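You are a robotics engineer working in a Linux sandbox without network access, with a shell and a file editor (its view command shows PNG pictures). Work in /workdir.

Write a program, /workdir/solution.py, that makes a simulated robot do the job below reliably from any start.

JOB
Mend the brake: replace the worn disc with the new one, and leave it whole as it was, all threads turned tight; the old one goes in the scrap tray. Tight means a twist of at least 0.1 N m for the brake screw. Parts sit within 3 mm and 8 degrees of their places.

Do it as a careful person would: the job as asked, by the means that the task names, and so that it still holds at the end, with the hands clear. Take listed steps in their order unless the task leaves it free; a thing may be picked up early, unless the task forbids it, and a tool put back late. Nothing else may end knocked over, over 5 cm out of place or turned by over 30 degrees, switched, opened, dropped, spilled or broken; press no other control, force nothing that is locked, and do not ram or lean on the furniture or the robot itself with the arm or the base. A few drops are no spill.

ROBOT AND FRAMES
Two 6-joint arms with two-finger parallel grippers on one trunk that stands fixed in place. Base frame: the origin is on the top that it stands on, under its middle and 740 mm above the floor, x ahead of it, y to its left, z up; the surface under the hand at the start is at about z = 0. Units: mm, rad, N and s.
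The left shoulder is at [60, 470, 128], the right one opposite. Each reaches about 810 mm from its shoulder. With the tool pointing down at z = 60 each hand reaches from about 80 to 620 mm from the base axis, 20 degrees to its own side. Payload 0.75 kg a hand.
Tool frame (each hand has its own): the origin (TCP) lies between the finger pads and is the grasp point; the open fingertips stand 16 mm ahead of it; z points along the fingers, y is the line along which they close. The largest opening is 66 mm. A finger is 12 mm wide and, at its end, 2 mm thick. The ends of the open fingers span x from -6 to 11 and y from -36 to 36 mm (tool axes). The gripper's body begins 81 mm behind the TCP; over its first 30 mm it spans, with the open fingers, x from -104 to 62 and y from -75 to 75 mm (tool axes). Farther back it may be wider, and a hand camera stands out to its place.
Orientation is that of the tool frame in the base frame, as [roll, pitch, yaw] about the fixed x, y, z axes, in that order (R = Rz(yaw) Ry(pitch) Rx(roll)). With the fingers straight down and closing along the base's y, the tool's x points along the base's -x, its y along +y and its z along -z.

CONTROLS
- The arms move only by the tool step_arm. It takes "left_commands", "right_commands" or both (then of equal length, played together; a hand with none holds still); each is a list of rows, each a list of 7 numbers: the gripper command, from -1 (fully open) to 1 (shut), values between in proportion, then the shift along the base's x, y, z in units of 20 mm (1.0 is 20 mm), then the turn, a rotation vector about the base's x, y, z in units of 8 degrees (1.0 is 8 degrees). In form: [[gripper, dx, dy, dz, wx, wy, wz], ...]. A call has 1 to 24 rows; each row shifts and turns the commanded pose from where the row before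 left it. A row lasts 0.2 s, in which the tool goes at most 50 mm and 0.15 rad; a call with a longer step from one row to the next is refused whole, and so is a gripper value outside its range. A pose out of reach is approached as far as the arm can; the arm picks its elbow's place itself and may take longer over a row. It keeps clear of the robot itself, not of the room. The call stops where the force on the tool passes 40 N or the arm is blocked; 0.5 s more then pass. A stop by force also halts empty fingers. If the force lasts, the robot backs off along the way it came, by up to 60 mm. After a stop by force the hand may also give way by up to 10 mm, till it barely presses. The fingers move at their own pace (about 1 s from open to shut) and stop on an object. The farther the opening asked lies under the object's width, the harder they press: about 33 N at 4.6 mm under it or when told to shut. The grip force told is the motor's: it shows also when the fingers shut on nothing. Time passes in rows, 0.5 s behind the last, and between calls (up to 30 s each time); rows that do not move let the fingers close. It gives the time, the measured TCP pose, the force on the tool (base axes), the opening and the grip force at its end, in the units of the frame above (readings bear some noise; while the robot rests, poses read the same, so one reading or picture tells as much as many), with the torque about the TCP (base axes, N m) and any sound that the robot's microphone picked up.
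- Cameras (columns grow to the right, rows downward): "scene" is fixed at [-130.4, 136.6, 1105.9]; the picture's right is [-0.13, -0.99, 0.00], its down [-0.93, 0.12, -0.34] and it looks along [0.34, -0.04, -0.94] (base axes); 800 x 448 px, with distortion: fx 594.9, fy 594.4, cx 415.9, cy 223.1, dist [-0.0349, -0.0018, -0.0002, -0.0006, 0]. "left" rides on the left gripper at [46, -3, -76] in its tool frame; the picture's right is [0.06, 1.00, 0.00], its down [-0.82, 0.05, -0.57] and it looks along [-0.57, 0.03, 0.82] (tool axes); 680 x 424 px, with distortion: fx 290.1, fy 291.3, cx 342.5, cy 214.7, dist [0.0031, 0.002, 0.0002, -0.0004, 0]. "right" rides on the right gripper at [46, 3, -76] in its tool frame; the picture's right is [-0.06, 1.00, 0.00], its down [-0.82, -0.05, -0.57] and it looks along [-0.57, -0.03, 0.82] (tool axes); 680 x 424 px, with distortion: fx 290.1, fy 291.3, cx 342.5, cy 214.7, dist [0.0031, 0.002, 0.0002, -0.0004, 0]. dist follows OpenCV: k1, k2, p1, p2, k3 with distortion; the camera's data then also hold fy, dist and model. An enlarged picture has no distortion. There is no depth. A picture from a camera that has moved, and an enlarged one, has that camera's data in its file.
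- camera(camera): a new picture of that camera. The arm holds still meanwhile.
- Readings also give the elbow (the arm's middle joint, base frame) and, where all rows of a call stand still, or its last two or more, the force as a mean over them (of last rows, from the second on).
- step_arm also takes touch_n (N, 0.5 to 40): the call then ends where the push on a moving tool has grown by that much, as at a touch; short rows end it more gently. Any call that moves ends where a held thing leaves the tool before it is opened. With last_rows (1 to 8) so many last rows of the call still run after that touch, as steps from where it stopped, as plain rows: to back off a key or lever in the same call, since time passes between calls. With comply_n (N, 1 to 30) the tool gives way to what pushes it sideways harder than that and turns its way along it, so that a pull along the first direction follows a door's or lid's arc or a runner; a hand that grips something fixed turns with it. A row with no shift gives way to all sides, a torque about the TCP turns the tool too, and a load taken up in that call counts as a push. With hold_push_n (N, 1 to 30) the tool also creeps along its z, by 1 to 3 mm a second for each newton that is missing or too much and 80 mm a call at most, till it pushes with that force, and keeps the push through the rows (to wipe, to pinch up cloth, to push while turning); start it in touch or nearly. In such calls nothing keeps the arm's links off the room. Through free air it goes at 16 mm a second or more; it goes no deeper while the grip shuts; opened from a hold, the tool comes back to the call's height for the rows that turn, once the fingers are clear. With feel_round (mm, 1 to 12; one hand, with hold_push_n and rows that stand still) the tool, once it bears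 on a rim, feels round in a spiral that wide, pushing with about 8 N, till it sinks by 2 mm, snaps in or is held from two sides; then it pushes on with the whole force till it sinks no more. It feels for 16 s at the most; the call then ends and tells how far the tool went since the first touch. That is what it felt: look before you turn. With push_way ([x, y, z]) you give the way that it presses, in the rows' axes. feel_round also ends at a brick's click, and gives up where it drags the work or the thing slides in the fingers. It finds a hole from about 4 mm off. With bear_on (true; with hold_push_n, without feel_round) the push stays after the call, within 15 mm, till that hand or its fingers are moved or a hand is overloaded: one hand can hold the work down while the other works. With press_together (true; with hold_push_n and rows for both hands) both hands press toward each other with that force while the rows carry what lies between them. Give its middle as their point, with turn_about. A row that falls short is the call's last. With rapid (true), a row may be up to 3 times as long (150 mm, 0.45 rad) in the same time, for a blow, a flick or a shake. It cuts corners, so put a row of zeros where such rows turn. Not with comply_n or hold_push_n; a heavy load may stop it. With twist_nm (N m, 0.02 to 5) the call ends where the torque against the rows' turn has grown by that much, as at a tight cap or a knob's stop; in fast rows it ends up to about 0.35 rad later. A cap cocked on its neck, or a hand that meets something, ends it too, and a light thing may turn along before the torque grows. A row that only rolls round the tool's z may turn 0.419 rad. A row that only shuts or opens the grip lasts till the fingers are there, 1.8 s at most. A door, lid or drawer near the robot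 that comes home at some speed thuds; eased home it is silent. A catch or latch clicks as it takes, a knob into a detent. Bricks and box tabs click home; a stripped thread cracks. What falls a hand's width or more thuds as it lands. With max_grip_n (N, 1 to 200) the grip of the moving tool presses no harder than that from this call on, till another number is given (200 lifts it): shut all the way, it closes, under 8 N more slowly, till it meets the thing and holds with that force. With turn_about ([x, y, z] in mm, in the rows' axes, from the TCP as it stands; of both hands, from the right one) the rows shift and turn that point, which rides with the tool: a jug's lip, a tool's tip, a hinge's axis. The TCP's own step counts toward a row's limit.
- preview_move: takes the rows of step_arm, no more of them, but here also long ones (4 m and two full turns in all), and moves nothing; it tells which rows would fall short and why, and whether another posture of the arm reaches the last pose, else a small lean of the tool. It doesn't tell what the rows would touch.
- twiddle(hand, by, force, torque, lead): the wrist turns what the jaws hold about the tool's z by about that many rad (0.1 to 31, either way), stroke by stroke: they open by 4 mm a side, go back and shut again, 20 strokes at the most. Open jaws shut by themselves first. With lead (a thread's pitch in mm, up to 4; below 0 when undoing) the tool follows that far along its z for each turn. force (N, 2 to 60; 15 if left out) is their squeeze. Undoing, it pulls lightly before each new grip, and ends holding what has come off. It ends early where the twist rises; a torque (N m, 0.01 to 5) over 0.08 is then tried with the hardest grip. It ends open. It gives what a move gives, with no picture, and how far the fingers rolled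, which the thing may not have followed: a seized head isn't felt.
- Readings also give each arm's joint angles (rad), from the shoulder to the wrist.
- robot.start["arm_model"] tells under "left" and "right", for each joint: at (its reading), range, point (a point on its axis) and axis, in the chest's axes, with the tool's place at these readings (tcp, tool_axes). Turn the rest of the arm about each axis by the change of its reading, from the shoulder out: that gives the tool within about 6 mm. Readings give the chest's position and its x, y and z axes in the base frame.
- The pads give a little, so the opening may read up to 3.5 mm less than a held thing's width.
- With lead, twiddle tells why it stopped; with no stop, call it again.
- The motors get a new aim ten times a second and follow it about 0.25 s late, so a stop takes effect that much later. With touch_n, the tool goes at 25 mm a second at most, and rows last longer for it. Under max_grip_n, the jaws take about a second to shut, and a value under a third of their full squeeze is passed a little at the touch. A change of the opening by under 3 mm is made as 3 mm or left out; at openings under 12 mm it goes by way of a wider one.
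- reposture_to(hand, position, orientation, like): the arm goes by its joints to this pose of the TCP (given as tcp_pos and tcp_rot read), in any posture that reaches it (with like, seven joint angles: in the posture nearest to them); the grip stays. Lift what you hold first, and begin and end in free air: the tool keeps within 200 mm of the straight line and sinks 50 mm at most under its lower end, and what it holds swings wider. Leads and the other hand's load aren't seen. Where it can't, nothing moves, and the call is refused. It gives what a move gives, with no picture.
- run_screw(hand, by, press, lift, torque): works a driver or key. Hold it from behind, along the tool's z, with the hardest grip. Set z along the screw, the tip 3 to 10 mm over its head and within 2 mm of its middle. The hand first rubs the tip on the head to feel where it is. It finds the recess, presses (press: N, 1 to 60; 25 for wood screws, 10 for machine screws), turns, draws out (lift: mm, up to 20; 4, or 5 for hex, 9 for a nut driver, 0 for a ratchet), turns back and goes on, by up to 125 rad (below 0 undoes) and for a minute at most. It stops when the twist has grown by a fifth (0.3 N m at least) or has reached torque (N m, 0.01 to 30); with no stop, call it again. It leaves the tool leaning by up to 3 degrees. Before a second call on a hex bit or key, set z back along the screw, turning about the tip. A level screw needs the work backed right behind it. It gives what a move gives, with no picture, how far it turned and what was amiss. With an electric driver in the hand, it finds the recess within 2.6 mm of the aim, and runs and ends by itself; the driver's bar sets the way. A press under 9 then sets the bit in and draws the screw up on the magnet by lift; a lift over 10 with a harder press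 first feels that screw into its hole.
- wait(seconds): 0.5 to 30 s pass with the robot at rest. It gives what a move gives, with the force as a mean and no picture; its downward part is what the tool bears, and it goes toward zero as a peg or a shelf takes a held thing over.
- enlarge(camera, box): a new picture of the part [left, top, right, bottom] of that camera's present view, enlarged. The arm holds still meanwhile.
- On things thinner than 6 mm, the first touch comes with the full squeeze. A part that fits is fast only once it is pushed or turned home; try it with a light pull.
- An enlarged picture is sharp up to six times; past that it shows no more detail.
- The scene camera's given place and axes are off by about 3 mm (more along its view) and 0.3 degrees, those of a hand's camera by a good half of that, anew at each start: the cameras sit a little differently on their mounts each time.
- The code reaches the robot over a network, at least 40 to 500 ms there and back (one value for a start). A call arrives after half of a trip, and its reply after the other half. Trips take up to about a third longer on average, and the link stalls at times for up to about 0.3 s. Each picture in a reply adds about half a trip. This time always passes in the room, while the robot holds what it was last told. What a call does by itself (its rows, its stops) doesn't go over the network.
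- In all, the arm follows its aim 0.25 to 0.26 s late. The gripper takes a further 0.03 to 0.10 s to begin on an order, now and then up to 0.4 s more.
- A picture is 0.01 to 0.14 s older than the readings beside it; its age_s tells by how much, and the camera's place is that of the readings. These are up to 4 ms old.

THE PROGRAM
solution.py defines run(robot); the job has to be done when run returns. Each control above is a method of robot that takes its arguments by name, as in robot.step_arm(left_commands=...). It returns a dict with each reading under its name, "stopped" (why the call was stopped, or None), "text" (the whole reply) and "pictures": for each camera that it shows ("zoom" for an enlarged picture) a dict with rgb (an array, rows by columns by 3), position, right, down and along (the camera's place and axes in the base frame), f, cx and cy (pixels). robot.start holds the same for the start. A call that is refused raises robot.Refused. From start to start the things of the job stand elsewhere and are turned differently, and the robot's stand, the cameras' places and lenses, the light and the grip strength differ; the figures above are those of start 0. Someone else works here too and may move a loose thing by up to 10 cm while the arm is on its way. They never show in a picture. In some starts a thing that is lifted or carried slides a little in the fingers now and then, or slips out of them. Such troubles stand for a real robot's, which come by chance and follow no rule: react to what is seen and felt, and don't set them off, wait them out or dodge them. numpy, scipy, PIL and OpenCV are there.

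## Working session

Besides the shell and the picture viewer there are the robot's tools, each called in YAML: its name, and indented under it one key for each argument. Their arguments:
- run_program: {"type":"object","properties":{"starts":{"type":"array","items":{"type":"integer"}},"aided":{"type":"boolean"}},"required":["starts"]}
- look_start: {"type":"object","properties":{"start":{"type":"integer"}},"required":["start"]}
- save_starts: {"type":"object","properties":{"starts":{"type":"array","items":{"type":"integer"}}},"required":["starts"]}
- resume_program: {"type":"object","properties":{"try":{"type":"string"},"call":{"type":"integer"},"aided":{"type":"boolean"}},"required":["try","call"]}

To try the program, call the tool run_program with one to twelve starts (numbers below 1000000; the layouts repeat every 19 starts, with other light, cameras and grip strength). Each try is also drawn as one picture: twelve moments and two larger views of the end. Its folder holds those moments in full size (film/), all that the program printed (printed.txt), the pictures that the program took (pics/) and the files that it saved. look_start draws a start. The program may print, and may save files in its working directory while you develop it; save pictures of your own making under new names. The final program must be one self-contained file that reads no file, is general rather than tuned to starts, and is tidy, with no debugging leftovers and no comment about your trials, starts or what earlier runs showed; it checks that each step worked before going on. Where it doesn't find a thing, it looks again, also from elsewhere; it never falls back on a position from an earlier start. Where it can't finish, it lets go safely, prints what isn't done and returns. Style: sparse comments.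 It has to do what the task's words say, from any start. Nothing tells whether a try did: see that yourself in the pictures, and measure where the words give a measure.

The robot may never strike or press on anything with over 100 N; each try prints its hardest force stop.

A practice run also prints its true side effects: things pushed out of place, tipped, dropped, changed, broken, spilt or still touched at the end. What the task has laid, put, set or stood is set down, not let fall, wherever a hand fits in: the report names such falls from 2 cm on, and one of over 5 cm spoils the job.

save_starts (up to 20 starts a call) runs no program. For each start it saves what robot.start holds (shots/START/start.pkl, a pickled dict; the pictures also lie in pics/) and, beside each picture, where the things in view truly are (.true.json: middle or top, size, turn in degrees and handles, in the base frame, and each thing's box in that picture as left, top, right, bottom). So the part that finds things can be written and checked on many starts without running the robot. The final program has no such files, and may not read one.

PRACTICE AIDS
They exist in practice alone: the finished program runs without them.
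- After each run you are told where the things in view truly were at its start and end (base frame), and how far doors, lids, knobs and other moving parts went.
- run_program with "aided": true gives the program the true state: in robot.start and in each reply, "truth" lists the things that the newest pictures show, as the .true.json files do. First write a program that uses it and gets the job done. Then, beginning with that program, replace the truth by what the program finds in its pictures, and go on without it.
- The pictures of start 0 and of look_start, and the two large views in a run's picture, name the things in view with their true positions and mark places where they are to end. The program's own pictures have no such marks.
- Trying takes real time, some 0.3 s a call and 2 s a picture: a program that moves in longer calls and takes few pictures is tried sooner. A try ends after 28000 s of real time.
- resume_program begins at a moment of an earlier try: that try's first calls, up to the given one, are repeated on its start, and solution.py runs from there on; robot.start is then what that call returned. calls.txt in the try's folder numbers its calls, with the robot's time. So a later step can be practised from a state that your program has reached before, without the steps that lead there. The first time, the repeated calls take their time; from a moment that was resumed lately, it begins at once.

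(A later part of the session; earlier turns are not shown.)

```bash
cd /workdir; cat dev/arm.py
```

```text
# ---------------------------------------------------------------- arms

JOINTS = [0, 1, 3, 4, 5, 6]
FRICTION_BAND = np.array([6, 13, 5, 4, 3, 6]) * 1e-3
DROOP = np.array([0, -10, -6, 0, -2, 0]) * 1e-3
STIFFNESS = np.array([80, 220, 220, 20, 40, 10]) * 1e3  # N mm per rad
SWING = (-1.11, 1.334)  # beyond this the shoulder meets the trunk
OPEN = 66.0
TIP, PAD = 17.0, 3.4  # the middle of the pads' ends, along the tool's z and x
FINGERTIPS = np.array([0, 0, TIP])
UPPER, FORE, WRIST, KINK = 305.94, 300.0, 200.0, 0.1974  # link lengths; the upper arm's bend


class Failed(Exception):
    """A step did not work."""


class Stuck(Failed):
    """A part is still fastened."""


def hand_pose(tip, yaw):
    """The tool pointing down with its fingertips at tip and its camera toward yaw."""
    return flat(*tip, yaw) @ pose(FINGERTIPS, np.diag([1.0, -1.0, -1.0]))


def leaning(point, toward, tilt, inset):
    """A hand that leans toward an azimuth about its closing line, with the camera on the high side
    (tilt > 0) or the low one. The fingers' lowest corner is level with point, inset past it."""
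    way = np.array([np.cos(toward), np.sin(toward), 0])
    R = rot(abs(tilt) * np.cross(UP, way)) @ hand_pose((0, 0, 0), toward + np.pi * (tilt >= 0))[:3, :3]
    return pose(point + inset * way - R @ (-1.8 if tilt >= 0 else 8.55, 0, TIP), R)


def tip_of(T):
    return apply(T, FINGERTIPS)


def finger_points(width, heights):
    """Points on the fingers' skin at some distances from their tips."""
    s = np.array(heights, float)[:, None]
    u, v = np.array([[0, .25, .5, .75, 1, 1, 1, .75, .5, .25, 0, 0], [0, 0, 0, 0, 0, .5, 1, 1, 1, 1, 1, .5]])
    x = (-1.8 - 0.33 * s) * (1 - u) + (8.55 + 0.2 * s) * u
    one = np.stack([x, width / 2 + np.minimum(1.65 + 0.45 * s, 32) * v, TIP - s + 0 * u], -1).reshape(-1, 3)
    return np.vstack([one, one * (1, -1, 1)])


BODY_POINTS = np.array([(x, y, z) for x in np.linspace(-104, 62, 9) for y in np.linspace(-75, 75, 9) for z in (-81, -111)])


def finger_edges(width):
    line = np.array([[-10.4, 2.5, -9], [-1.8, 0, 16], [8.55, 0, 16], [8.55, 1.65, 16], [13.5, 12.6, -9]])
    return [Rim("finger", (line + (0, width / 2, 0)) * (1, side, 1), closed=False) for side in (1, -1)]


def finger_bulk(width):
    corners = np.array([[-1.9, -0.2, 16.2], [8.7, -0.2, 16.2], [8.7, 1.9, 16.2], [-1.9, 1.9, 16.2],
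                        [-20, 3, -45], [21, 3, -45], [21, 30, -45], [-20, 30, -45]])
    root = np.array([[x, y, z] for x in (-20, 22) for y in (3, 32) for z in (-36, -52)])
    return [Solid("finger", [(c + (0, width / 2, 0)) * (1, side, 1)]) for side in (1, -1) for c in (corners, root)]


def line(start, end, pace=35.0, turn=0.13):
    shift, v = end[:3, 3] - start[:3, 3], rotvec(end[:3, :3] @ start[:3, :3].T)
    if np.linalg.norm(shift) < 0.5 and np.linalg.norm(np.cross(v, start[:3, 2])) < 0.005:
        turn = 0.412
    n = int(max(1, np.ceil(np.linalg.norm(shift) / pace), np.ceil(np.linalg.norm(v) / turn)))
    return [pose(start[:3, 3] + shift * k / n, rot(v * k / n) @ start[:3, :3]) for k in range(1, n + 1)]


class Arm(Camera):
    """One arm. Poses given to it are true ones; offset holds what its readings miss."""

    def __init__(self, robot, side):
        super().__init__(robot, side)
        model = robot.start["arm_model"][side]
        chest = pose(robot.start["chest position"], Rotation.from_matrix(np.transpose(robot.start["chest axes"])).as_matrix())
        self.zero = np.array(model["at"])[JOINTS]
        self.limits = np.array(model["range"])[JOINTS] + (0.01, -0.01)
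        self.limits[0] = SWING
        self.points = apply(chest, np.array(model["point"])[JOINTS])
        self.axes = unit(np.array(model["axis"])[JOINTS]) @ chest[:3, :3].T
        self.home = chest @ pose(model["tcp"], Rotation.from_matrix(np.transpose(model["tool_axes"])).as_matrix())
        self.spin = np.sign(self.axes[5] @ self.home[:3, 2])
        self.offset = np.zeros(6)
        self.droop = DROOP
        self.opening = OPEN
        self.focus = FINGERTIPS
        self.load, self.hold = None, None  # the thing in the hand, and its pose there
        self.take(robot.start)
        self.aim, self.astray = self.read, True  # the commanded pose, and whether it is in doubt
        self.rest = hand_pose((280, 0.96 * self.points[0, 1], 310), np.pi)
        self.calibrate()

    def forward(self, q, jacobian=False):
        T, points, axes = np.eye(4), [], []
        for p, a, R in zip(self.points, self.axes, rot(self.axes * (q - self.zero)[:, None])):
            points.append(apply(T, p))
            axes.append(T[:3, :3] @ a)
            T = T @ pose(p - R @ p, R)
        T = T @ self.home
        if jacobian:
            return T, np.vstack([np.cross(axes, T[:3, 3] - np.array(points)).T, np.transpose(axes)])
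        return T

    def command(self, q):
        return self.forward(np.clip(q, *self.limits.T))

    def solve(self, T, q):
        q = np.array(q, float)
        for _ in range(40):
            now, J = self.forward(q, True)
            e = np.r_[T[:3, 3] - now[:3, 3], rotvec(T[:3, :3] @ now[:3, :3].T)]
            if np.abs(e).max() < 1e-5:
                break
            step = np.linalg.lstsq(J, e, rcond=None)[0]
            q += step * min(1.0, 0.4 / np.abs(step).max())
        return q

    def take(self, reply):
        self.reply, s = reply, self.side
        self.read = pose(reply[s + "_tcp_pos"], Rotation.from_euler("xyz", reply[s + "_tcp_rot"]).as_matrix())
        self.q = self.solve(self.read, np.array(reply[s + "_joint angles"])[JOINTS])
        self.width = reply[s + "_grip_width"]
        self.force = np.array(reply.get(s + "_mean force", reply[s + "_ft_force"]))
        self.twist = np.array(reply[s + "_torque"]) @ self.read[:3, 2]
        self.stopped = reply["stopped"]

    @property
    def true(self):
        return self.forward(self.q + self.offset)

    @property
    def tip(self):
        return tip_of(self.true)

    @property
    def eye(self):
        return self.true @ self.mount

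    @property
    def leverage(self):
        """How the working point and the tool's axes move with each joint."""
        T, J = self.forward(self.q + self.offset, True)
        J[:3] += np.cross(J[3:].T, T[:3, :3] @ self.focus).T
        return J

    @property
    def bias(self):
        """How far each joint's command has to lie from where it is to stay."""
        return self.droop + (self.load.weight * self.leverage[2] / STIFFNESS if self.load else 0)

    def correct(self, T):
        self.offset = self.solve(T, self.q + self.offset) - self.q

    def joints_for(self, T):
        return self.solve(T, self.q + self.offset) - self.offset

    def reach(self, T, spare=0.0):
        """Joint readings for a pose, or None where it is too near the arm's limits."""
        x, y, h = T[:3, 3] - WRIST * T[:3, 2] - self.points[1]
        r, azimuth = np.hypot(x, y), np.arctan2(y, x)
        d, swing = np.hypot(r, h), self.axes[0, 2] * azimuth
        if not (SWING[0] + spare < swing - self.offset[0] < SWING[1] - spare and 150 < d < 592 - 300 * spare):
            return None
        upper = np.arctan2(r, h) - np.arccos((UPPER ** 2 + d * d - FORE ** 2) / (2 * UPPER * d))
        fore = np.arctan2(r, h) + np.arccos((FORE ** 2 + d * d - UPPER ** 2) / (2 * FORE * d))
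        R = rot((0, -fore, 0)) @ rot((0, 0, -azimuth)) @ T[:3, :3]
        q = np.array([swing, upper - KINK, fore - upper + KINK, self.spin * np.arctan2(R[1, 2], R[0, 2]),
                      np.arccos(np.clip(R[2, 2], -1, 1)), self.spin * np.arctan2(R[2, 1], -R[2, 0])]) - self.offset
        q[5] = wrap(q[5])
        free = np.all((np.abs(q - self.limits.mean(1)) < np.ptp(self.limits, axis=1) / 2 - 0.07 - spare)[1:])
        return q if free and q[4] > 0.27 + spare else None

    def first(self, poses, spare=0.0):
        """The first of some poses that is within reach, else the last."""
        return next((T for T in poses if self.reach(T, spare) is not None), poses[-1])

    def stance(self, point, focus, roll=0.0, spare=0.01):
        """The most upright pose within reach that brings a point of the tool to a place."""
        def joints(R, focus):
            T = pose(point - R @ focus, R)
            q = self.reach(T, spare)
            return self.reach(rolled(T, 1), spare) if q is None else q

        for tilt in np.radians(np.arange(0, 40, 0.5)):
            for toward in np.radians(np.arange(0, 360, 10)):
                q = joints(leaning(np.zeros(3), toward, tilt, 0)[:3, :3], focus * UP)
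                if q is not None:
                    R = self.forward(np.r_[q[:5], roll * self.spin] + self.offset)[:3, :3]
                    if joints(R, focus) is not None:
                        return pose(point - R @ focus, R)
        raise Failed("a place is out of reach")

    def play(self, aims, **options):
        """Go through commanded poses, in as many rows as they need. False if that was cut short."""
        aims = [P for start, end in zip([self.aim] + aims, aims) for P in line(start, end, 48, 0.145)]
        for first in range(0, len(aims), 24):
            rows, last = [], self.aim
            for aim in aims[first:first + 24]:
                turn = np.degrees(rotvec(aim[:3, :3] @ last[:3, :3].T)) / 8
                row = [1 - 2 * self.opening / OPEN, *(aim[:3, 3] - last[:3, 3]) / 20, *turn]
                rows.append([round(float(x), 6) for x in row])
                last = aim
            self.take(self.robot.step_arm(**{self.side + "_commands": rows}, **options))
            self.aim, self.astray = (self.read, True) if self.stopped else (last, self.astray)
            note(self)  # DEV
            if self.load and (self.width < self.load.narrowest or "left the tool" in (self.stopped or "")):
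                lost, self.load = self.load, None
                lost.T = self.true @ self.hold
                raise Failed(f"the {lost.name} slipped out of the hand")
            if self.stopped and not options:
                raise Failed(self.stopped)
            if self.stopped:
                return False
            if "out of reach" in self.reply["text"]:
                self.reposture(self.q + self.bias)
                return False
        return True

    def learn(self, change):
        self.droop = DROOP + np.clip(self.droop + change - DROOP, -0.025, 0.025)

    def move(self, T, pace=35.0):
        q = self.joints_for(T)
        lead = FRICTION_BAND * np.clip((q - self.q) / 0.01, -1, 1) * 0.8
        aims = line(self.aim, self.command(q + self.bias + lead), pace)
        before = self.q
        if self.play(aims + aims[-1:] * (len(aims) > 1)):
            self.learn(np.clip(q - self.q, -0.015, 0.015) * 0.4 * (np.abs(q - before) > 0.03))

    def follow(self, poses):
        """Go through close-set poses, leading each joint across its friction band."""
        aims, last = [self.aim], self.q + self.offset
        for T in poses:
            q = self.solve(T, last)
            lead = FRICTION_BAND * np.clip((q - last) / 0.004, -1, 1) * 0.7
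            aims.append(self.command(q - self.offset + self.bias + lead))
            last = q
        return self.play(aims[1:] + aims[-1:])

    def above(self, T, by):
        """The pose from which sinking leads to T."""
        return self.forward(self.solve(T, self.q + self.offset) + by * np.eye(6)[1] / self.leverage[2, 1])

    def sink(self, by, q=None):
        """Go down (or up) by the shoulder alone; friction keeps the other joints where they are, or at q."""
        lift = np.eye(6)[1] / self.leverage[2, 1]
        start = np.where(lift, self.q, self.q if q is None else q) + self.bias - np.sign(by * lift) * FRICTION_BAND
        return self.play([self.command(start - z * lift) for z in np.r_[np.linspace(0, by, 2 + int(abs(by) / 3)), by]])

    def lower(self, T, step):
        """Sink in steps, which bound the push on whatever is met. True once the hand is down at T."""
        q, stalls = self.q, 0
        while stalls < 2 and (height := -self.miss(T)[0][2]) > 0:
            self.sink(step, q)
            note(self, "lower", self.miss(T)[0], self.force)  # DEV
            stalls += height + self.miss(T)[0][2] < 1
        return self.miss(T)[0][2] >= 0

    def reposture(self, q):
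        """Go by the joints. This also fixes the commanded pose where it is not known."""
        q = np.clip(q, *(self.limits + (0.02, -0.02)).T)
        aim = self.forward(q)
        angles = Rotation.from_matrix(aim[:3, :3]).as_euler("xyz")
        self.take(self.robot.reposture_to(hand=self.side, position=aim[:3, 3].tolist(), orientation=angles.tolist(),
                                          like=np.insert(q, 2, 0).tolist()))
        self.aim, self.astray = (self.read, True) if self.stopped else (aim, False)
        note(self)  # DEV

    def lifted(self, q, level):
        """Joint readings with the hand and its load raised above level: straight up, or else by the shoulder."""
        load = [apply(self.hold, self.load.corners)] if self.load else []
        points = np.vstack([finger_points(self.opening, [0]), BODY_POINTS, *load])
        for _ in range(2):
            T, J = self.forward(q + self.offset, True)
            short = max(0, level - apply(T, points)[:, 2].min())
            if self.reach(raised(T, short), -0.01) is None:
                q = q + short * np.eye(6)[1] / J[2, 1]
            else:
                q = self.solve(raised(T, short), q + self.offset) - self.offset
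        return q

    def travel(self, T, level=135.0, pace=35.0):
        """Go to T by the joints, keeping above level."""
        if self.reach(T, -0.03) is None:
            raise Failed("a place is out of reach")
        last = self.lifted(self.reach(T, -0.03), level)
        for _ in range(3):
            aims, first = [self.aim], self.lifted(self.q, level)
            for q in np.linspace(first, last, int(2 + np.abs(last - first)[:5].max() / 0.12 + abs(last - first)[5] / 0.5)):
                aims += line(aims[-1], self.command(self.lifted(q, level) + self.bias), pace)
            if self.play(aims[1:] + aims[-1:]) or np.linalg.norm(self.tip - tip_of(self.forward(last + self.offset))) < 25:
                if self.astray:
                    self.reposture(self.q + self.bias)
                return self.move(T, pace)
        raise Failed("the arm does not get through")

    def grip(self, opening):
        self.opening = opening
        self.play([self.aim])
        return self.width

    def miss(self, T):
        """How far the working point (mm) and the tool's axes (degrees) are from a pose."""
        now = self.true
        return apply(T, self.focus) - apply(now, self.focus), np.degrees(rotvec(T[:3, :3] @ now[:3, :3].T))

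    def settle(self, T, across=0.6, along=1.0, angle=0.8, tries=14):
        """Bring the hand to a pose in free air, leading each joint across its friction band."""
        droop = self.droop
        for n in range(tries):
            d, a = self.miss(T)
            slack = 1 + max(0, n - tries / 2) / tries * 2
            if np.hypot(*d[:2]) < across * slack and abs(d[2]) < along * slack and np.abs(a).max() < angle * slack:
                note(self, n, d, a)  # DEV
                return True
            scale = 1 / np.r_[across, across, along, np.radians([angle] * 3)]
            J, e = self.leverage * scale[:, None], np.r_[d, np.radians(a)] * scale
            best = None
            for code in range(1, 64):
                used = [j for j in range(6) if code >> j & 1]
                step = np.linalg.lstsq(J[:, used], e, rcond=None)[0]
                cost = np.sum((J[:, used] @ step - e) ** 2) + np.sum((J[:, used] * 0.0015) ** 2)
                if best is None or cost < best[0]:
                    best = cost, used, step
            step = np.zeros(6)
            step[best[1]] = best[2]
            wanted, way = self.q + step, np.sign(step)
            push = self.command(wanted + self.bias + way * FRICTION_BAND)
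            before = self.q
            if not self.play([push]) or np.linalg.norm(self.force) > 22:
                break
            short = np.clip(wanted - self.q, -0.012, 0.012)
            stuck = (way != 0) & (np.abs(self.q - before) < 0.001)
            self.learn(np.where(way != 0, 0.5 * short + stuck * way * 0.001, 0.3 * short))
        note(self, "unsettled", *self.miss(T))  # DEV
        self.droop = (droop + self.droop) / 2
        return False

    def picture(self, around=None, margin=1.15):
        view = super().picture(around, margin)
        view.blind = cv2.dilate(silhouette(view, self.true, finger_bulk(self.width)), np.ones((7, 7)))
        return view

    def calibrate(self):
        """Find where the camera really sits from the outline of the open fingers."""
        T, share, _ = fit_pose([self.lens], finger_edges(self.width), self.read, (4, 4, 4, 0.01, 0.01, 0.01),
                               reaches=(24, 8, 2))
        self.mount = inv(T if share > 0.7 else self.read) @ self.lens.T
```

```bash
cd /workdir; cat dev/screws.py
```

```text
# ---------------------------------------------------------------- the driver

ACROSS, ALONG = 119.0, 114.5  # where the two grips lie on the handle


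def crosswise(depth, back=0.0, side=0.0):
    """A hand across the driver's waist, its fingertips depth past the axis, in the driver's frame."""
    R = rot((0, -back, 0)) @ np.c_[UP, (0, 1, 0), (-1, 0, 0)]
    return flat(0, 0, 0, side) @ pose((-depth, 0, ACROSS) - R @ (PAD, 0, TIP), R)


def room_beside(side):
    """The opening and depth with which the lower finger of a leaning hand clears the board and its rails."""
    sin, cos = np.sin(abs(side)), np.cos(side)
    opening = 35 - 5 * sin
    outer = opening / 2 + 1.65
    board = (14.5 - outer * sin) / cos
    rail = 11 * cos - 20.5 * sin + (20.5 * cos + 11 * sin - outer) / 0.45
    return opening, min(10.0, board, rail)


def lengthwise(turn):
    """A hand that holds the driver from behind, its fingertips against the collar."""
    return flat(0, 0, 0, turn) @ pose((-PAD, 0, ALONG + TIP), np.diag([1.0, -1.0, -1.0]))


def from_behind(arm):
    return arm.hold[2, 2] < -0.7


def askew(arm):
    """Whether a driver held from behind has worked its way toward the pads' edge, or tilted."""
    return abs(apply(arm.hold, ALONG * UP)[0] - PAD) > 6 or lean(arm.hold) > 9


def swayed(D, widest):
    return [spun(D, (0, 0, 150), turn) for turn in np.radians(sorted(range(-widest, widest + 1, 3), key=abs))]


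class Passing(Bench):
    """One hand picks the driver up across its waist; the other takes it over from behind, to turn it."""

    def see_driver(self, arm, D, reach=0, slide=0, holder=None, views=None):
        """The driver's pose near D. Its bands look alike from behind, so fits start all along it."""
        views, pivot, fits = views or [arm.picture()], self.driver.pivot, []
        fingers = [Solid("finger", [apply(inv(holder.hold), f.points)], 0) for f in finger_bulk(holder.width)] if holder else []
        for reach, widest, rolls in ((reach, 9 * (reach > 15), [0]), (reach + 8, 9, [0, -22, 22, 45]), (reach + 20, 18, [0, 45])):
            near = locate(views[0], DRIVER + fingers, swayed(D, widest), self.driver.spread, (), reach, pivot)[0] if reach else D
            fits += [fit_pose(views, DRIVER, rolled(backed(near, z), roll), (3, 3, 4, 2, 2, 6), [(near, fingers)], (12, 6, 3, 2), pivot)
                     for z in np.arange(-slide, slide + 1, 3) for roll in np.radians(rolls)]
            T, share, count = best_fit(fits)
            if share > 0.8:
                break
        log("  driver %.2f %d" % (share, count), len(fits), apply(inv(arm.true) @ T, [(0, 0, 0), (0, 0, ALONG)]).ravel(), "roll %.0f" % np.degrees(heading(inv(D) @ T)), "w", arm.width, arm.reply["clock"])  # DEV
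        if share < 0.55 or count < 20:
            raise Failed("the driver is not where it should be")
        if holder:
            holder.hold = rolled(holder.hold, heading(inv(D) @ T))
        return T

    def check_hold(self, arm, slide=0, views=None):
        """See how the driver sits in the hand. From behind, the opening tells best how far it stands out."""
        views = views or [arm.picture()]
        D = self.see_driver(arm, arm.true @ arm.hold, 0, slide, None, views)
        if from_behind(arm):
            out = (inv(arm.true) @ D)[2, 3] - ALONG - TIP
            D = backed(D, np.clip(out, -0.5, 1 + 1.2 * max(0, arm.width - 22.4)) - out)
            D = fit_pose(views, DRIVER, D, (3, 3, 0.03, 2, 2, 1), (), (10, 5, 3, 2), self.driver.pivot)[0]
            log("    held", apply(inv(arm.true) @ D, [(0, 0, 0), (0, 0, ALONG)]).ravel(), "roll %.0f" % np.degrees(wrap(heading(inv(arm.true) @ D), np.pi / 2)))  # DEV
        arm.hold = inv(arm.true) @ D
        return D

    def grip_driver(self, arm, D, H, opening, holder=None):
        """Close a hand across the driver from 70 mm off, looking on the way."""
        up = D[:3, 0]
        D = holder.true @ holder.hold if holder else D
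        for back, reach, within in ((30, 25, 2.0), (5, 8, 1.0), (0, None, 1.0)):
            D = D if reach is None else self.see_driver(arm, D, reach, 0, holder)
            T = facing(D, up) @ H
            arm.opening = opening
            if back:
                arm.move(backed(T, back + 2), 20)
            arm.settle(backed(T, back), within, 1.5 * within, 2.5, 6 if back else 3)
        log("  gripping", *arm.miss(T), arm.force)  # DEV
        if np.linalg.norm(arm.miss(T)[0]) > 5 or not 19 < arm.grip(0) < 31:
            raise Failed("the driver was missed")
        arm.load, arm.hold = self.driver, inv(arm.true) @ D
        return facing(D, up)

    def pick_driver(self):
        D = facing(self.driver.T, UP)
        choices = [(abs(side) + 1.5 * back + 4 * (0.07 - spare) + np.linalg.norm(arm.rest[:3, 3] - D[:3, 3]) / 1000
                    - bool(self.rack and self.rack[0] is arm), arm, back, side)
                   for arm in self.arms for back in np.radians([0, 15, 30]) for side in np.radians(np.arange(-54, 55, 2))
                   for spare in (0.07, 0.02)
                   if all(arm.reach(backed(D @ crosswise(room_beside(side)[1], back, side), by), spare) is not None for by in (0, 70))]
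        if not choices:
            raise Failed("the driver is out of reach")
        _, arm, back, side = min(choices, key=lambda c: c[0])
        opening, depth = room_beside(side)
        H = crosswise(depth, back, side)
        log("pick", arm.side, np.degrees([back, side]), opening, depth)  # DEV
        arm.opening, arm.focus = OPEN, FINGERTIPS
        self.go(arm, backed(D @ H, 70))
        D = self.grip_driver(arm, D, H, opening)
        self.rack = self.rack or (arm, D, back, side, arm.offset)
        arm.move(raised(arm.true, 40), 15)
        self.check_hold(arm)
        return arm

    def meeting(self, giver):
        """Where the driver is passed, with its x toward one arm and its handle toward the other; and that other's grip."""
        side = np.sign(giver.rest[1, 3])
        x, z = unit(np.array([[0, side, 1.0], [0, -side, 1.0]]))
        P = pose(np.array([235, 0, 260]) - 140 * z, np.c_[x, np.cross(z, x), z])
        return P, max((lengthwise(turn) for turn in (np.pi / 2, -np.pi / 2)), key=lambda K: (P @ K)[0, 0])

    def pass_on(self, giver):
        taker = self.other(giver)
        P, K = self.meeting(giver)
        self.go(giver, P @ inv(facing(giver.hold, -UP)))
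        D, toward, views = self.check_hold(giver), -giver.true[:3, 2], []
        taker.opening, taker.focus = 50, FINGERTIPS
        taker.travel(facing(D, toward) @ K @ pose((22, 0, -130)), 250)
        for back, reach, within in ((85, 25, 2.0), (30, 8, 1.2), (3, 0, 1.0), (0, 0, 0.7), (-1, 0, 0.7), (-2, 0, 0.7)):
            views = [taker.picture()] + views[:1] * (back < 30)
            D = self.see_driver(taker, D, reach, 9, giver, views)
            T = backed(facing(D, toward) @ K, back)
            if back > 0:
                taker.move(backed(T, 3), 20)
            taker.settle(T, within, 1.5 * within, 1.5 * within, 6)
            taker.opening = 42
            if back <= 0 and np.linalg.norm(taker.miss(T)[0]) < 3:
                log("  taking", *taker.miss(T), "roll %.0f" % np.degrees(wrap(heading(inv(taker.true) @ D), np.pi / 2)))  # DEV
                if 19 < taker.grip(0) < 26.5 - back:
                    break
                taker.grip(42)
        else:
            raise Failed("the driver was not taken over")
        taker.load, taker.hold, giver.load = self.driver, inv(taker.true) @ D, None
        giver.grip(48)
        giver.move(backed(giver.true, 55), 20)
        giver.travel(giver.rest, 200)
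        self.check_hold(taker, 6)
        return taker

    def pass_back(self, holder):
        arm = self.other(holder)
        _, _, back, side, _ = self.rack
        (P, K), H = self.meeting(arm), crosswise(room_beside(side)[1], back)
        holder.focus = FINGERTIPS
        self.go(holder, P @ K)
        D = facing(self.check_hold(holder), (holder.true @ inv(K))[:3, 0])
        arm.opening, arm.focus = 48, FINGERTIPS
        arm.travel(backed(D @ H, 70), 220)
        self.grip_driver(arm, D, H, 38, holder)
        holder.load = None
        holder.grip(44)
        holder.move(backed(holder.true, 115), 25)
        holder.travel(holder.rest, 250)
        self.check_hold(arm)
        return arm

    def fetch_driver(self):
        """Gives the arm that holds the driver ready for turning."""
        arm = self.holder(self.driver) or self.pick_driver()
        if from_behind(arm) and askew(arm):
            arm = self.pass_back(arm)
        return arm if from_behind(arm) else self.pass_on(arm)

    def return_driver(self):
        if not self.rack:
            return
        arm = self.holder(self.driver) or self.pick_driver()
        arm = self.pass_back(arm) if from_behind(arm) else arm
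        picker, D, back, side, offset = self.rack
        opening, depth = room_beside(side)
        T = D @ inv(facing(arm.hold, inv(crosswise(depth, back, side))[:3, 0]))
        arm.offset = offset if arm is picker else arm.offset
        self.go(arm, raised(T, 25))
        arm.settle(raised(T, 12), 1.5, 3, 1.5, 6)
        arm.follow([raised(T, z) for z in (8, 4, 0, -3)])
        log("  laid", *arm.miss(T), arm.force)  # DEV
        arm.load, self.driver.T = None, D
        arm.grip(opening)
        arm.move(backed(arm.true, 45), 15)
        self.driver.T = self.see_driver(arm, D, 10)
        if self.driver.off(D, self.driver.middle) > 25:
            raise Failed("the driver did not stay in its place")
        self.rack = None
        self.park(arm)


# ---------------------------------------------------------------- the screws

ROLL = 2.9  # the wrist's travel either way in a stroke
PRESS = 15.0
TIGHT = 0.14  # N m, with a margin over what the job asks
GAIN = 0.7  # how far a stroke moves a screw


class Screwing(Passing):
    def head(self, end, rise=0.0):
        return apply(self.motor.T, (end * PITCH, 0, HEAD_TOP + np.clip(rise, 0, THREAD)))

    def watch_tip(self, arm, reach, slide=0):
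        """See the driver in the hand and the motor behind it."""
        marks = np.vstack([apply(self.motor.T, oblong(55, 45, 76)), apply(arm.true @ arm.hold, (0, 0, 30))])
        close = arm.picture(marks, 1.1 + reach / 60)
        D = self.check_hold(arm, slide, [close, arm.picture()] if slide else [close])
        arm.focus = arm.hold[:3, 3]
        self.align(arm, close, reach, [(D, DRIVER)])

    def tip_from(self, arm, point):
        return apply(arm.true, arm.focus) - point

    def set_on(self, head, way):
        arm = self.fetch_driver()
        arm.focus = arm.hold[:3, 3]
        self.go(arm, arm.stance(head + 26 * UP, arm.focus, -way * ROLL), 122)
        self.watch_tip(arm, 25, 3)
        arm.move(arm.stance(head + 10 * UP, arm.focus, -way * ROLL))
        return arm

    def stroke(self, arm, head, way, gently=False):
        """Lower the bit by the shoulder alone, bring the wrist's axis over it, press, turn, draw out and turn back.

        Tells whether the bit stayed on the screw, and whether the screw held against the turn."""
        height = np.clip(self.tip_from(arm, head)[2], 5.5, 8)
        arm.settle(arm.stance(head + height * UP, arm.focus, arm.spin * arm.q[5]), 0.9, 2.5, 2.0, 6)
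        log("hover tip", self.tip_from(arm, head), "lean %.1f" % lean(arm.true), arm.reply["clock"], arm.bias * 1000)  # DEV
        J, free, height = arm.leverage[:3], arm.q + arm.bias, self.tip_from(arm, head)[2]
        lift, push = np.eye(6)[1] / J[2, 1], J.T @ arm.true[:3, 2] / STIFFNESS
        shift = np.r_[np.linalg.solve(J[:, :3], arm.true[:3, :2] @ arm.focus[:2]), 0, 0, 0]
        touch = free - np.sign(lift) * FRICTION_BAND - (height + 2.5) * lift + 3 * push
        arm.play([arm.command(q) for q in ((free + touch) / 2, touch, touch)])
        log("   touch", self.tip_from(arm, head), arm.force)  # DEV
        x, y, z = self.tip_from(arm, head)
        on, held, last = np.hypot(x, y) < 3 and -6.5 < z < 4.5, False, way * arm.spin * ROLL
        if on:
            firm = touch + np.where(lift, PRESS - np.clip(arm.force[2], 2, 20), PRESS - 5) * push
            firm += shift + FRICTION_BAND * np.clip(shift / 0.004, -1, 1) * (lift == 0)
            rolls = (np.linspace(arm.q[5], -0.1 * last, 22) if gently else
                     np.interp(np.arange(1, 18), (0, 7, 17), (arm.q[5], -0.37 * last, last)))
            arm.play([arm.command(q) for q in [firm] * 2 + [np.r_[firm[:5], r] for r in rolls]], **{"twist_nm": TIGHT} if way > 0 else {})
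            on = self.tip_from(arm, head)[2] > z - 5
            held = on and "torque" in (arm.stopped or "")
            log("TURNED tip", self.tip_from(arm, head), "F", arm.force, "tw %.2f" % arm.twist, "q6 %.2f" % arm.q[5], "w", arm.width, on, held, arm.reply["clock"])  # DEV
        clear = max(2.5, self.tip_from(arm, head)[2] + 5)
        up = np.r_[free[:5], arm.q[5] - 0.06 * np.sign(last)] + np.sign(lift) * FRICTION_BAND + (clear + 2 - height) * lift
        for _ in range(4):
            arm.play([arm.command(up)] * 2)
            if self.tip_from(arm, head)[2] > clear:
                break
            up += 3 * lift
        if arm.astray:
            arm.reposture(np.r_[up[:5], arm.q[5]])
        arm.play([arm.command(np.r_[up[:5], r]) for r in np.linspace(up[5], -last, 2 + int(abs(up[5] + last) / 0.41))[1:]])
        return on, held

    def turn(self, end, rise, way, count):
        """Give a screw so many good strokes; True as soon as it holds against two in a row."""
        arm, held, made = self.set_on(self.head(end, rise), way), False, 0
        for _ in range(count + 8):
            head = self.head(end, rise - way * GAIN * made)
            self.watch_tip(arm, 0)
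            log("      truth", true_screw(head))  # DEV
            if askew(arm):
                arm = self.set_on(head, way)
                self.watch_tip(arm, 0)
            on, again = self.stroke(arm, head, way, held)
            if held and again:
                return True
            held, made = again or held and not on, made + (on and not held and not again)
            if made >= count and not held:
                return False
        raise Failed("the bit does not stay on a screw")

    def rise(self, end):
        """How far a screw's head stands over its seat, seen from aside."""
        arm, M = self.holder(self.driver), self.motor.T
        away = unit((arm.points[0] - self.head(end)) * (1, 1, 0))
        arm.travel(arm.stance(self.head(end) + 28 * UP + 125 * away, arm.focus, np.sign(arm.spin * arm.q[5]) * np.pi / 2, 0.05), 122)
        view = self.align(arm, arm.picture(apply(M, oblong(50, 36, 90)), 1.45), 21, [(arm.true @ arm.hold, DRIVER)])
        T, share, count = best_fit(fit_pose([view], HEAD, M @ flat(end * PITCH, 0, z), (0.2, 0.2, 2, 0.3, 0.3, 0.1), [(M, COVER[:3])],
                                            (6, 3, 2), (0, 0, HEAD_TOP)) for z in np.arange(0, 4.6, 0.75))
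        log("RISE", apply(inv(M) @ T, (0, 0, 103)) - (end * PITCH, 0, 103), "%.2f" % share, count, true_screw(self.head(end)), arm.reply["clock"])  # DEV
        return T[2, 3]

    def undo(self, end, rise):
        for _ in range(6):
            self.turn(end, rise, -1, int(np.clip((THREAD + 0.9 - rise) / GAIN, 1, 5) + 0.5))
            if rise > 2.6:
                return
            rise = self.rise(end)
        raise Failed("a screw does not come undone")

    def tighten(self, end, rise):
        for _ in range(5):
            held = self.turn(end, rise, 1, int(rise / GAIN) + 3)
            rise = self.rise(end)
            if held and rise < 1.0:
                return
            if held:
                self.turn(end, rise, -1, 3)
        raise Failed("a screw does not get tight")
```

```bash
cd /workdir; cat dev/parts.py; cat dev/job.py
```

```text
# ---------------------------------------------------------------- the parts

PLAY = 12.0  # how much wider than a part the fingers open
SHAFT_TOP = 104.0


class Fitting(Screwing):
    def seats(self, part):
        M = self.motor.T
        return [M @ flat(0, 0, 80, k * np.pi / 2) for k in range(4)] if part.body is DISC else [M]

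    def seat(self, part, seated):
        part.seated = seated
        disc = LINING if self.worn.seated or self.new.seated else HUB
        self.motor.body = FRAME + disc + (STUDS if not self.cover.seated else COVER if self.housing.seated else PLATE + STUDS)

    def where(self, part):
        return self.seats(part)[0] if part.seated else part.T

    def blocks(self, moving):
        M, S, D = self.motor.T, self.tray.T, self.driver.T
        found = [block(M, 0, 900, 900), block(np.eye(4), 75, r=52), block(np.eye(4), 600, r=32),
                 block(M, 14, 60, 50), block(M, 76, 46, 31), block(M, 112, r=5),
                 *(block(M, 92, r=5.5, x=x) for x in (PITCH, -PITCH)),
                 *(block(S, 30, 2, 55, x=x) for x in (63, -63)), *(block(S, 30, 65, 2, y=y) for y in (53, -53)),
                 block(facing(D, UP) @ pose((0, 0, 102), np.c_[UP, (0, -1, 0), (1, 0, 0)]), 15 if self.holder(self.driver) else 40, 88, r=16)]
        for part in (self.cover, self.worn, self.new):
            if part is not moving and (part, moving) != (self.cover, self.housing):
                T = self.where(part)
                found.append(block(T, apply(T, part.corners)[:, 2].max(), 19 * (part is self.cover), r=part.span / 2))
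        return found

    def strain(self, arm, T, part, blocks):
        """How hard it is for a hand to stand at T and over it: for its reach, and for the room around it."""
        spare = next((s for s in (0.06, 0.04, 0.02) if all(arm.reach(raised(T, z), s) is not None for z in (0, 40))), None)
        if spare is None:
            return np.inf
        fingers = gaps(apply(raised(T, 6), finger_points(part.span + PLAY, (0, 5, 10, 16, 24, 34, 46))), blocks).min()
        body = apply(T, BODY_POINTS)
        room = min(2.5 * fingers, gaps(body, blocks).min(), body[:, 2].min() - 9)
        return np.inf if room < 4 else (0.06 - spare) * 25 + max(0, 14 - room) / 7 + max(0, body[:, 0].max() - 290) / 40

    def plan(self, part, goals):
        """The easiest way to bring a part to one of the goals: its cost, the arm, the grip and the goal."""
        blocks, start, best = self.blocks(part), self.where(part), (np.inf, None, None, None)
        for awkward, H in part.grips:
            for arm in self.arms:
                cost = awkward + self.strain(arm, start @ H, part, blocks) if awkward < best[0] and not arm.load else np.inf
                for G in goals:
                    if cost < best[0]:
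                        best = min(best, (cost + self.strain(arm, G @ H, part, blocks), arm, H, G), key=lambda way: way[0])
        log("plan", part.name, "%.2f" % best[0], *((best[1].side, "lean %.0f" % lean(best[2]), "cam", (start @ best[2])[:3, 0], apply(best[3], part.pivot)) if best[1] else ()))  # DEV
        return best

    def clearings(self, arm, part):
        """Poses for a part on bare ground within an arm's easy reach, the best places first."""
        side, start = np.sign(arm.rest[1, 3]), self.where(part)
        blocks = self.blocks(part)[1:] + [block(self.tray.T, 30, 65, 55)]
        arm.opening = OPEN
        self.go(arm, hand_pose((260, side * 210, 340), 0), 200)
        view = arm.picture()
        X = np.stack(np.meshgrid(np.arange(60, 340, 2.0), side * np.arange(-40, 440, 2.0), 4.0, indexing="ij"), -1)[:, :, 0]
        uv = view.pixels(X.reshape(-1, 3))
        tone = view.sample(view.tone, uv.reshape(*X.shape[:2], 2))
        edge = np.hypot(*(cv2.Sobel(tone, cv2.CV_32F, k, 1 - k) / 8 for k in (0, 1))).max(2)
        bare = (edge < 4) & view.inside(uv).reshape(edge.shape) & (gaps(X, blocks) > 5)
        room = 2 * cv2.distanceTransform(np.pad(bare, 1).astype(np.uint8), cv2.DIST_L2, 5)[1:-1, 1:-1]
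        cv2.imwrite("edge%d.png" % len(LOG), np.hstack([tone[..., ::-1], np.dstack([edge * 25] * 3), np.dstack([room * 4] * 3)]).clip(0, 255).astype(np.uint8))  # DEV
        spare, out = room - part.span / 2 - 8, X[..., 0] + 0.24 * side * X[..., 1] - 215
        cost = np.abs(out) / 40 - np.minimum(spare, 20) / 8 + np.linalg.norm(X - apply(start, part.pivot), axis=2) / 300
        cost[spare <= 0] = np.inf
        while np.isfinite(cost.min()):
            at = X[np.unravel_index(cost.argmin(), cost.shape)]
            cost[np.linalg.norm(X - at, axis=2) < 30] = np.inf
            poses = [flat(*at[:2], 4 - part.foot, heading(start) + a) for a in np.radians(sorted(range(-180, 180, 15), key=abs))]
            ends = [(apply(T, [(x, 0, 0) for x in part.corners[:2, 0]]) - X[0, 0]) / (2, 2 * side, 1) for T in poses]
            yield [T for T, at in zip(poses, ends) if view.sample(room, at[:, 1::-1]).min() > 8]

    def see_part(self, arm, part, reach):
        """Bring a hand and a part into one frame: by the motor if the part sits on it."""
        if part.seated:
            return self.sight(arm, reach)
        view = arm.picture(apply(part.T, part.corners), 1.45 + reach / 25)
        T = part.fit(view, [part.T], reach + 5, turns=(0, -10, 10) if reach > 15 else (0,), doubt=1.0 if reach > 15 else 0.4)
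        if T is None:
            raise Failed(f"the {part.name} is not where it was")
        part.T = T

    def see_load(self, arm, view=None):
        part, guess = arm.load, arm.true @ arm.hold
        view = view or arm.picture(apply(guess, part.corners), 1.3)
        T = part.fit(view, [guess], 0, doubt=0.4, least=0.8)
        if T is None:
            hinge = pose(part.pivot)
            swings = [guess @ hinge @ pose(R=rot(a * inv(arm.hold)[:3, 1])) @ inv(hinge) for a in (0, -0.2, 0.2)]
            T = part.fit(view, swings, 8, turns=(0, -10, 10))
        if T is None:
            raise Failed(f"the {part.name} is not seen in the hand")
        arm.hold = inv(arm.true) @ T
        arm.focus = apply(arm.hold, part.foot * UP)
        return T

    def take(self, part, goals):
        """Pick a part up so that it can be brought to one of the goals. Gives the arm and that goal."""
        for _ in range(3):
            cost, arm, H, G = self.plan(part, goals)
            if arm is None:
                raise Failed(f"the {part.name} is out of reach")
            before = self.where(part)
            arm.opening, arm.focus = OPEN, apply(inv(H), part.pivot)
            self.go(arm, arm.first([raised(backed(before @ H, 60 - up), up) for up in (0, 30, 60)], 0.02))
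            self.see_part(arm, part, 25)
            start = self.where(part)
            if lean(inv(before) @ start) < 5 and self.strain(arm, start @ H, part, self.blocks(part)) < cost + 1:
                break
        arm.opening = part.span + PLAY
        arm.move(raised(start @ H, 20), 20)
        self.see_part(arm, part, 0)
        start = self.where(part)
        T = start @ H
        arm.settle(raised(T, 18), 1.2, 3.0, 1.5, 4)
        arm.follow([raised(T, z) for z in (14, 10, 6)])
        arm.settle(arm.above(T, 4), 1.0, 2.0, 2.0, 5)
        arm.sink(-arm.miss(T)[0][2])
        log("take", part.name, *arm.miss(T), arm.force, arm.reply["clock"])  # DEV
        if np.linalg.norm(arm.miss(T)[0]) > 4.5 or abs(arm.grip(0) - part.span) > 5:
            raise Failed(f"the {part.name} was missed")
        log("   gripped", arm.width, *arm.miss(T), arm.force)  # DEV
        T = arm.true
        arm.follow([raised(T, z) for z in (3, 6, 9, 12)])
        log("   lifted", *arm.miss(T), arm.force)  # DEV
        if part.seated and arm.miss(T)[0][2] > -7 and arm.force[2] < -11:
            arm.move(T)
            raise Stuck(f"the {part.name} does not come off")
        arm.load, arm.hold = part, inv(T) @ start
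        self.refuge = start if G[2, 3] + part.foot > 50 else G
        arm.follow([raised(T, z) for z in (15, 19, 24, 32, 40)])
        self.seat(part, False)
        part.T = self.see_load(arm)
        return arm, G

    def let_go(self, arm):
        part, arm.load = arm.load, None
        part.T, T = arm.true @ arm.hold, arm.true
        arm.grip(part.span + PLAY)
        arm.follow([raised(T, z) for z in (5, 12, 22, 40)])

    def set_down(self, arm, G):
        """Lower the load till the ground bears it."""
        part, T = arm.load, G @ inv(arm.hold)
        self.go(arm, raised(T, 22))
        arm.follow([raised(T, z) for z in (17, 13)])
        aim = np.inf
        for _ in range(9):
            height = -arm.miss(T)[0][2]
            aim = min(aim - 2.5, height - 5)
            arm.follow([raised(T, aim + z) for z in (2.5, 0)])
            log("   down", arm.miss(T)[0], arm.force)  # DEV
            if height + arm.miss(T)[0][2] < 1.5 and arm.force[2] > 5 or arm.force[2] > 14:
                self.let_go(arm)
                return self.see_part(arm, part, 5)
        raise Failed(f"the {part.name} was not set down")

    def put_aside(self, part):
        arm = self.plan(part, [self.where(part)])[1]
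        for goals in islice(self.clearings(arm, part), 6) if arm else ():
            if self.plan(part, goals)[1]:
                return self.set_down(*self.take(part, goals))
        raise Failed(f"the {part.name} can't be put aside")

    def scrap(self, part):
        arm, G = self.take(part, [self.tray.T @ flat(0, 0, 8, a) for a in np.radians(range(0, 360, 20))])
        self.go(arm, raised(G @ inv(arm.hold), 110))
        view, before = arm.picture(), self.tray.T
        T = self.tray.fit(view, [before], 30, [(self.see_load(arm, view), part.body)], (0, -8, 8))
        if T is None:
            self.park(arm)
            self.find(self.tray)
        else:
            self.tray.T = self.tray.settled(T, view.T[:3, 3])
        self.refuge = pose((self.tray.T - before)[:3, 3] * (1, 1, 0)) @ G
        self.set_down(arm, self.refuge)

    def scrapped(self, part):
        x, y, z = apply(inv(self.tray.T), part.middle)
        return not part.seated and abs(x) < 48 and abs(y) < 38 and z < 20

    def watch_load(self, arm, reach):
        """See the part in the hand and the motor behind it."""
        part = arm.load
        marks = np.vstack([apply(self.motor.T, oblong(55, 45, 60)), apply(arm.true @ arm.hold, part.corners)])
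        view = arm.picture(marks, 1.05 + reach / 80)
        self.align(arm, view, reach, [(self.see_load(arm, view), part.body)])

    def thread(self, arm, G, entry, tight):
        """Lower the load past a height at which it may catch. A tight fit is pushed harder, and rolled to and fro."""
        def over(z):
            return raised(G @ inv(arm.hold), z)

        def through():
            return arm.miss(over(entry - 3.2))[0][2] > 0

        for _ in range(4):
            hold = arm.hold
            for across in (0.7, 0.4):
                self.watch_load(arm, 0)
                arm.settle(arm.above(over(entry), 3), across, 1.2, 2 * across, 8)
            log("hover", *arm.miss(over(0)), arm.reply["clock"], arm.bias * 1000)  # DEV
            arm.lower(over(entry - 3.5), 6.0 if tight else 3.8)
            for turn in np.radians([3, 3, -3, -3, -3, -3, 3, 3]):
                if tight and not through():
                    arm.play([rolled(arm.aim, turn)] * 2)
                    log("   rolled", *arm.miss(over(0)), arm.force)  # DEV
            self.watch_load(arm, 0)
            log("   sunk", *arm.miss(over(0)), arm.force)  # DEV
            if through():
                return
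            if lean(inv(hold) @ arm.hold) > 6:
                break
            arm.sink(-6)
        raise Failed(f"the {arm.load.name} does not go on")

    def misfit(self, arm, part, G):
        """How far the rim of a part lies from where it should on the motor."""
        self.overlook(arm, arm.spin * arm.q[5])
        view = arm.picture(apply(self.motor.T, np.vstack([oblong(60, 50, 14), oblong(46, 31, 100)])), 1.25)
        self.align(arm, view, 10, [(G, part.body)])
        for _ in range(2):
            T = part.fit(view, [G], 0, turns=(0, -4, 4), doubt=0.3)
            if T is None:
                return np.inf
            self.align(arm, view, 0, [(T, part.body)])
        log("   left", apply(inv(G) @ T, part.pivot) - part.pivot, np.degrees(rotvec(inv(G) @ T)), [(t["name"][:5], t["centre"], t["yaw"], t["tilt"]) for t in TRUTH[0].get("truth", []) if t["name"] in ("joint motor", "new disc", "pressure plate", "green magnet housing", "brake screw") and "centre" in t])  # DEV
        rim = part.pivot + np.outer((1, -1), (min(PITCH, part.corners[1, 0]), 0, 0))
        return np.linalg.norm((apply(T, rim) - apply(G, rim)) * (1, 1, 0.5), axis=1).max()

    def mount(self, part):
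        """Put a part on the motor. Gives its misfit."""
        if self.plan(part, self.seats(part))[0] > 3.5 and not part.seated:
            self.put_aside(part)
        arm, G = self.take(part, self.seats(part))
        tall, T = SHAFT_TOP - G[2, 3] - part.foot, G @ inv(arm.hold)
        beside = [pose(T[:3, :2] @ (30, y) * (1, 1, 0) + (x, 0, tall + 30)) @ T for y in (-65, 65, -40, 40, 0) for x in (0, 20, 40, 60)]
        self.go(arm, arm.first([P for P in beside if np.hypot(*P[:2, 3]) > 130] + [raised(T, tall + 30)], 0.03))
        self.watch_load(arm, 25)
        arm.move(raised(G @ inv(arm.hold), tall + 24), 25)
        arm.settle(raised(G @ inv(arm.hold), tall + 12), 1.5, 3, 2, 3)
        self.thread(arm, G, tall, False)
        if tall - 5 > part.snug + 8:
            arm.follow([raised(G @ inv(arm.hold), z) for z in np.linspace(tall - 8, part.snug + 6, 3)])
        self.thread(arm, G, part.snug, True)
        arm.lower(raised(G @ inv(arm.hold), -1.0), 4.0)
        d, a = arm.miss(G @ inv(arm.hold))
        log("   seated", d, a, arm.force)  # DEV
        if abs(d[2]) > 2.5:
            raise Failed(f"the {part.name} does not reach its seat")
        self.let_go(arm)
        misfit = self.misfit(arm, part, G)
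        if misfit > 4.5:
            raise Failed(f"the {part.name} did not stay on its seat")
        self.seat(part, True)
        return misfit


# ---------------------------------------------------------------- the job


class Job(Fitting):
    def __init__(self, robot):
        super().__init__(robot)
        self.begun, self.finished = set(), set()  # of the screws: (end, way)
        self.steps = [("finding the things", self.survey, []),
                      ("undoing the screws", self.loosen, [self.driver]),
                      ("laying the driver down", self.clear_hands, [self.driver, self.new]),
                      ("taking the cover off", self.open, [self.cover]),
                      ("putting the worn disc in the scrap tray", self.discard, [self.worn, self.tray]),
                      ("fitting the new disc", lambda: self.mount(self.new), [self.new]),
                      ("putting the cover back", self.close, [self.cover, self.housing]),
                      ("tightening the screws", self.fasten, [self.driver]),
                      ("putting the driver back", self.return_driver, [self.driver])]

    def loosen(self):
        for end in (1, -1):
            if (end, -1) not in self.finished:
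                self.fetch_driver()
                rise = self.rise(end) if (end, -1) in self.begun else 0.0
                self.begun.add((end, -1))
                self.undo(end, rise)
                self.finished.add((end, -1))

    def clear_hands(self):
        """A new disc that lies awkwardly is moved first, while the driver is not in the way."""
        if self.holder(self.driver) and 1.5 < self.plan(self.new, [self.new.T])[0] < np.inf:
            self.put_aside(self.new)
        self.return_driver()

    def open(self):
        if self.cover.seated:
            self.put_aside(self.cover)

    def discard(self):
        if self.worn.seated or not self.scrapped(self.worn):
            self.scrap(self.worn)
        if not self.scrapped(self.worn):
            raise Failed("the worn disc is not in the tray")

    def close(self):
        """The housing lies loose on the plate, and is set right by itself if its screws are off the posts."""
        misfit = np.inf if self.cover.seated else self.mount(self.cover)
        for _ in range(2):
            if misfit > 1.0:
                misfit = self.mount(self.housing)

    def fasten(self):
        """The first screw is only started, so that the cover can still shift for the second."""
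        self.fetch_driver()
        if not self.begun & {(1, 1)}:
            self.begun.add((1, 1))
            self.turn(1, THREAD, 1, 3)
        for end in (-1, 1):
            if (end, 1) not in self.finished:
                rise = self.rise(end) if (end, 1) in self.begun else THREAD
                self.begun.add((end, 1))
                self.tighten(end, rise)
                self.finished.add((end, 1))

    def withdraw(self):
        """Get the hands out of whatever they were at, set a held part down and park."""
        for arm in sorted(self.arms, key=lambda arm: arm.load is not None):
            with suppress(Failed, self.robot.Refused):
                if isinstance(arm.load, Part):
                    self.set_down(arm, self.refuge)
                elif not arm.load and np.linalg.norm(arm.tip - tip_of(arm.rest)) > 40:
                    arm.grip(min(OPEN, max(arm.opening, arm.width + 10)))
                    arm.move(arm.first([backed(arm.true, by) for by in (115, 50, 20, 0)]), 20)
            with suppress(Failed, self.robot.Refused):
                self.park(arm)

    def look_again(self, things):
        with suppress(Failed, self.robot.Refused):
            self.find_motor()
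            self.find(*(thing for thing in things if not thing.seated and not self.holder(thing)))

    def work(self):
        """Go through the steps; gives those that are left undone."""
        at, failures = FIRST[0], [0] * len(self.steps)
        while at < len(self.steps):
            name, step, things = self.steps[at]
            try:
                step()
                at += 1
                save("step%d" % at, self)  # DEV
            except (Failed, self.robot.Refused) as trouble:
                print(f"{name}: {trouble}")
                log("TROUBLE", name, trouble, max(a.reply["clock"] for a in self.arms)); traceback.print_exc(file=LOGF)  # DEV
                if STOP[0] or max(a.reply["clock"] for a in self.arms) > 1150 or sum(failures) > 2: raise  # DEV
                failures[at] += 1
                if failures[at] > 3:
                    break
                if isinstance(trouble, Stuck) and self.cover.seated:
                    at, self.finished = 1, set()
                self.withdraw()
                if things:
                    self.look_again(things)
        return [name for name, _, _ in self.steps[at:]]

    def give_up(self):
        self.withdraw()
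        with suppress(Failed, self.robot.Refused):
            self.return_driver()
        for arm in self.arms:
            with suppress(Failed, self.robot.Refused):
                if arm.load:
                    self.abandon(arm)
        self.withdraw()

    def abandon(self, arm):
        """Lower whatever is still held till it touches, and open."""
        T = leaning(np.array([230, 0.6 * arm.rest[1, 3], 0]), np.pi, np.radians(40 * (arm.hold[2, 3] > 60)), 0)
        T = raised(T, 30 - apply(T @ arm.hold, arm.load.corners)[:, 2].min())
        self.go(arm, T)
        for z in range(5, 50, 5):
            if arm.force[2] < 10:
                arm.follow([raised(T, -z)])
        arm.load = None
        arm.grip(OPEN)


def run(robot):
    robot = Spy(robot)  # DEV
    job = Job(robot)
    left = job.work()
    if left:
        job.give_up()
    print("Not done: " + "; ".join(left) if left else "The brake is mended.")
```

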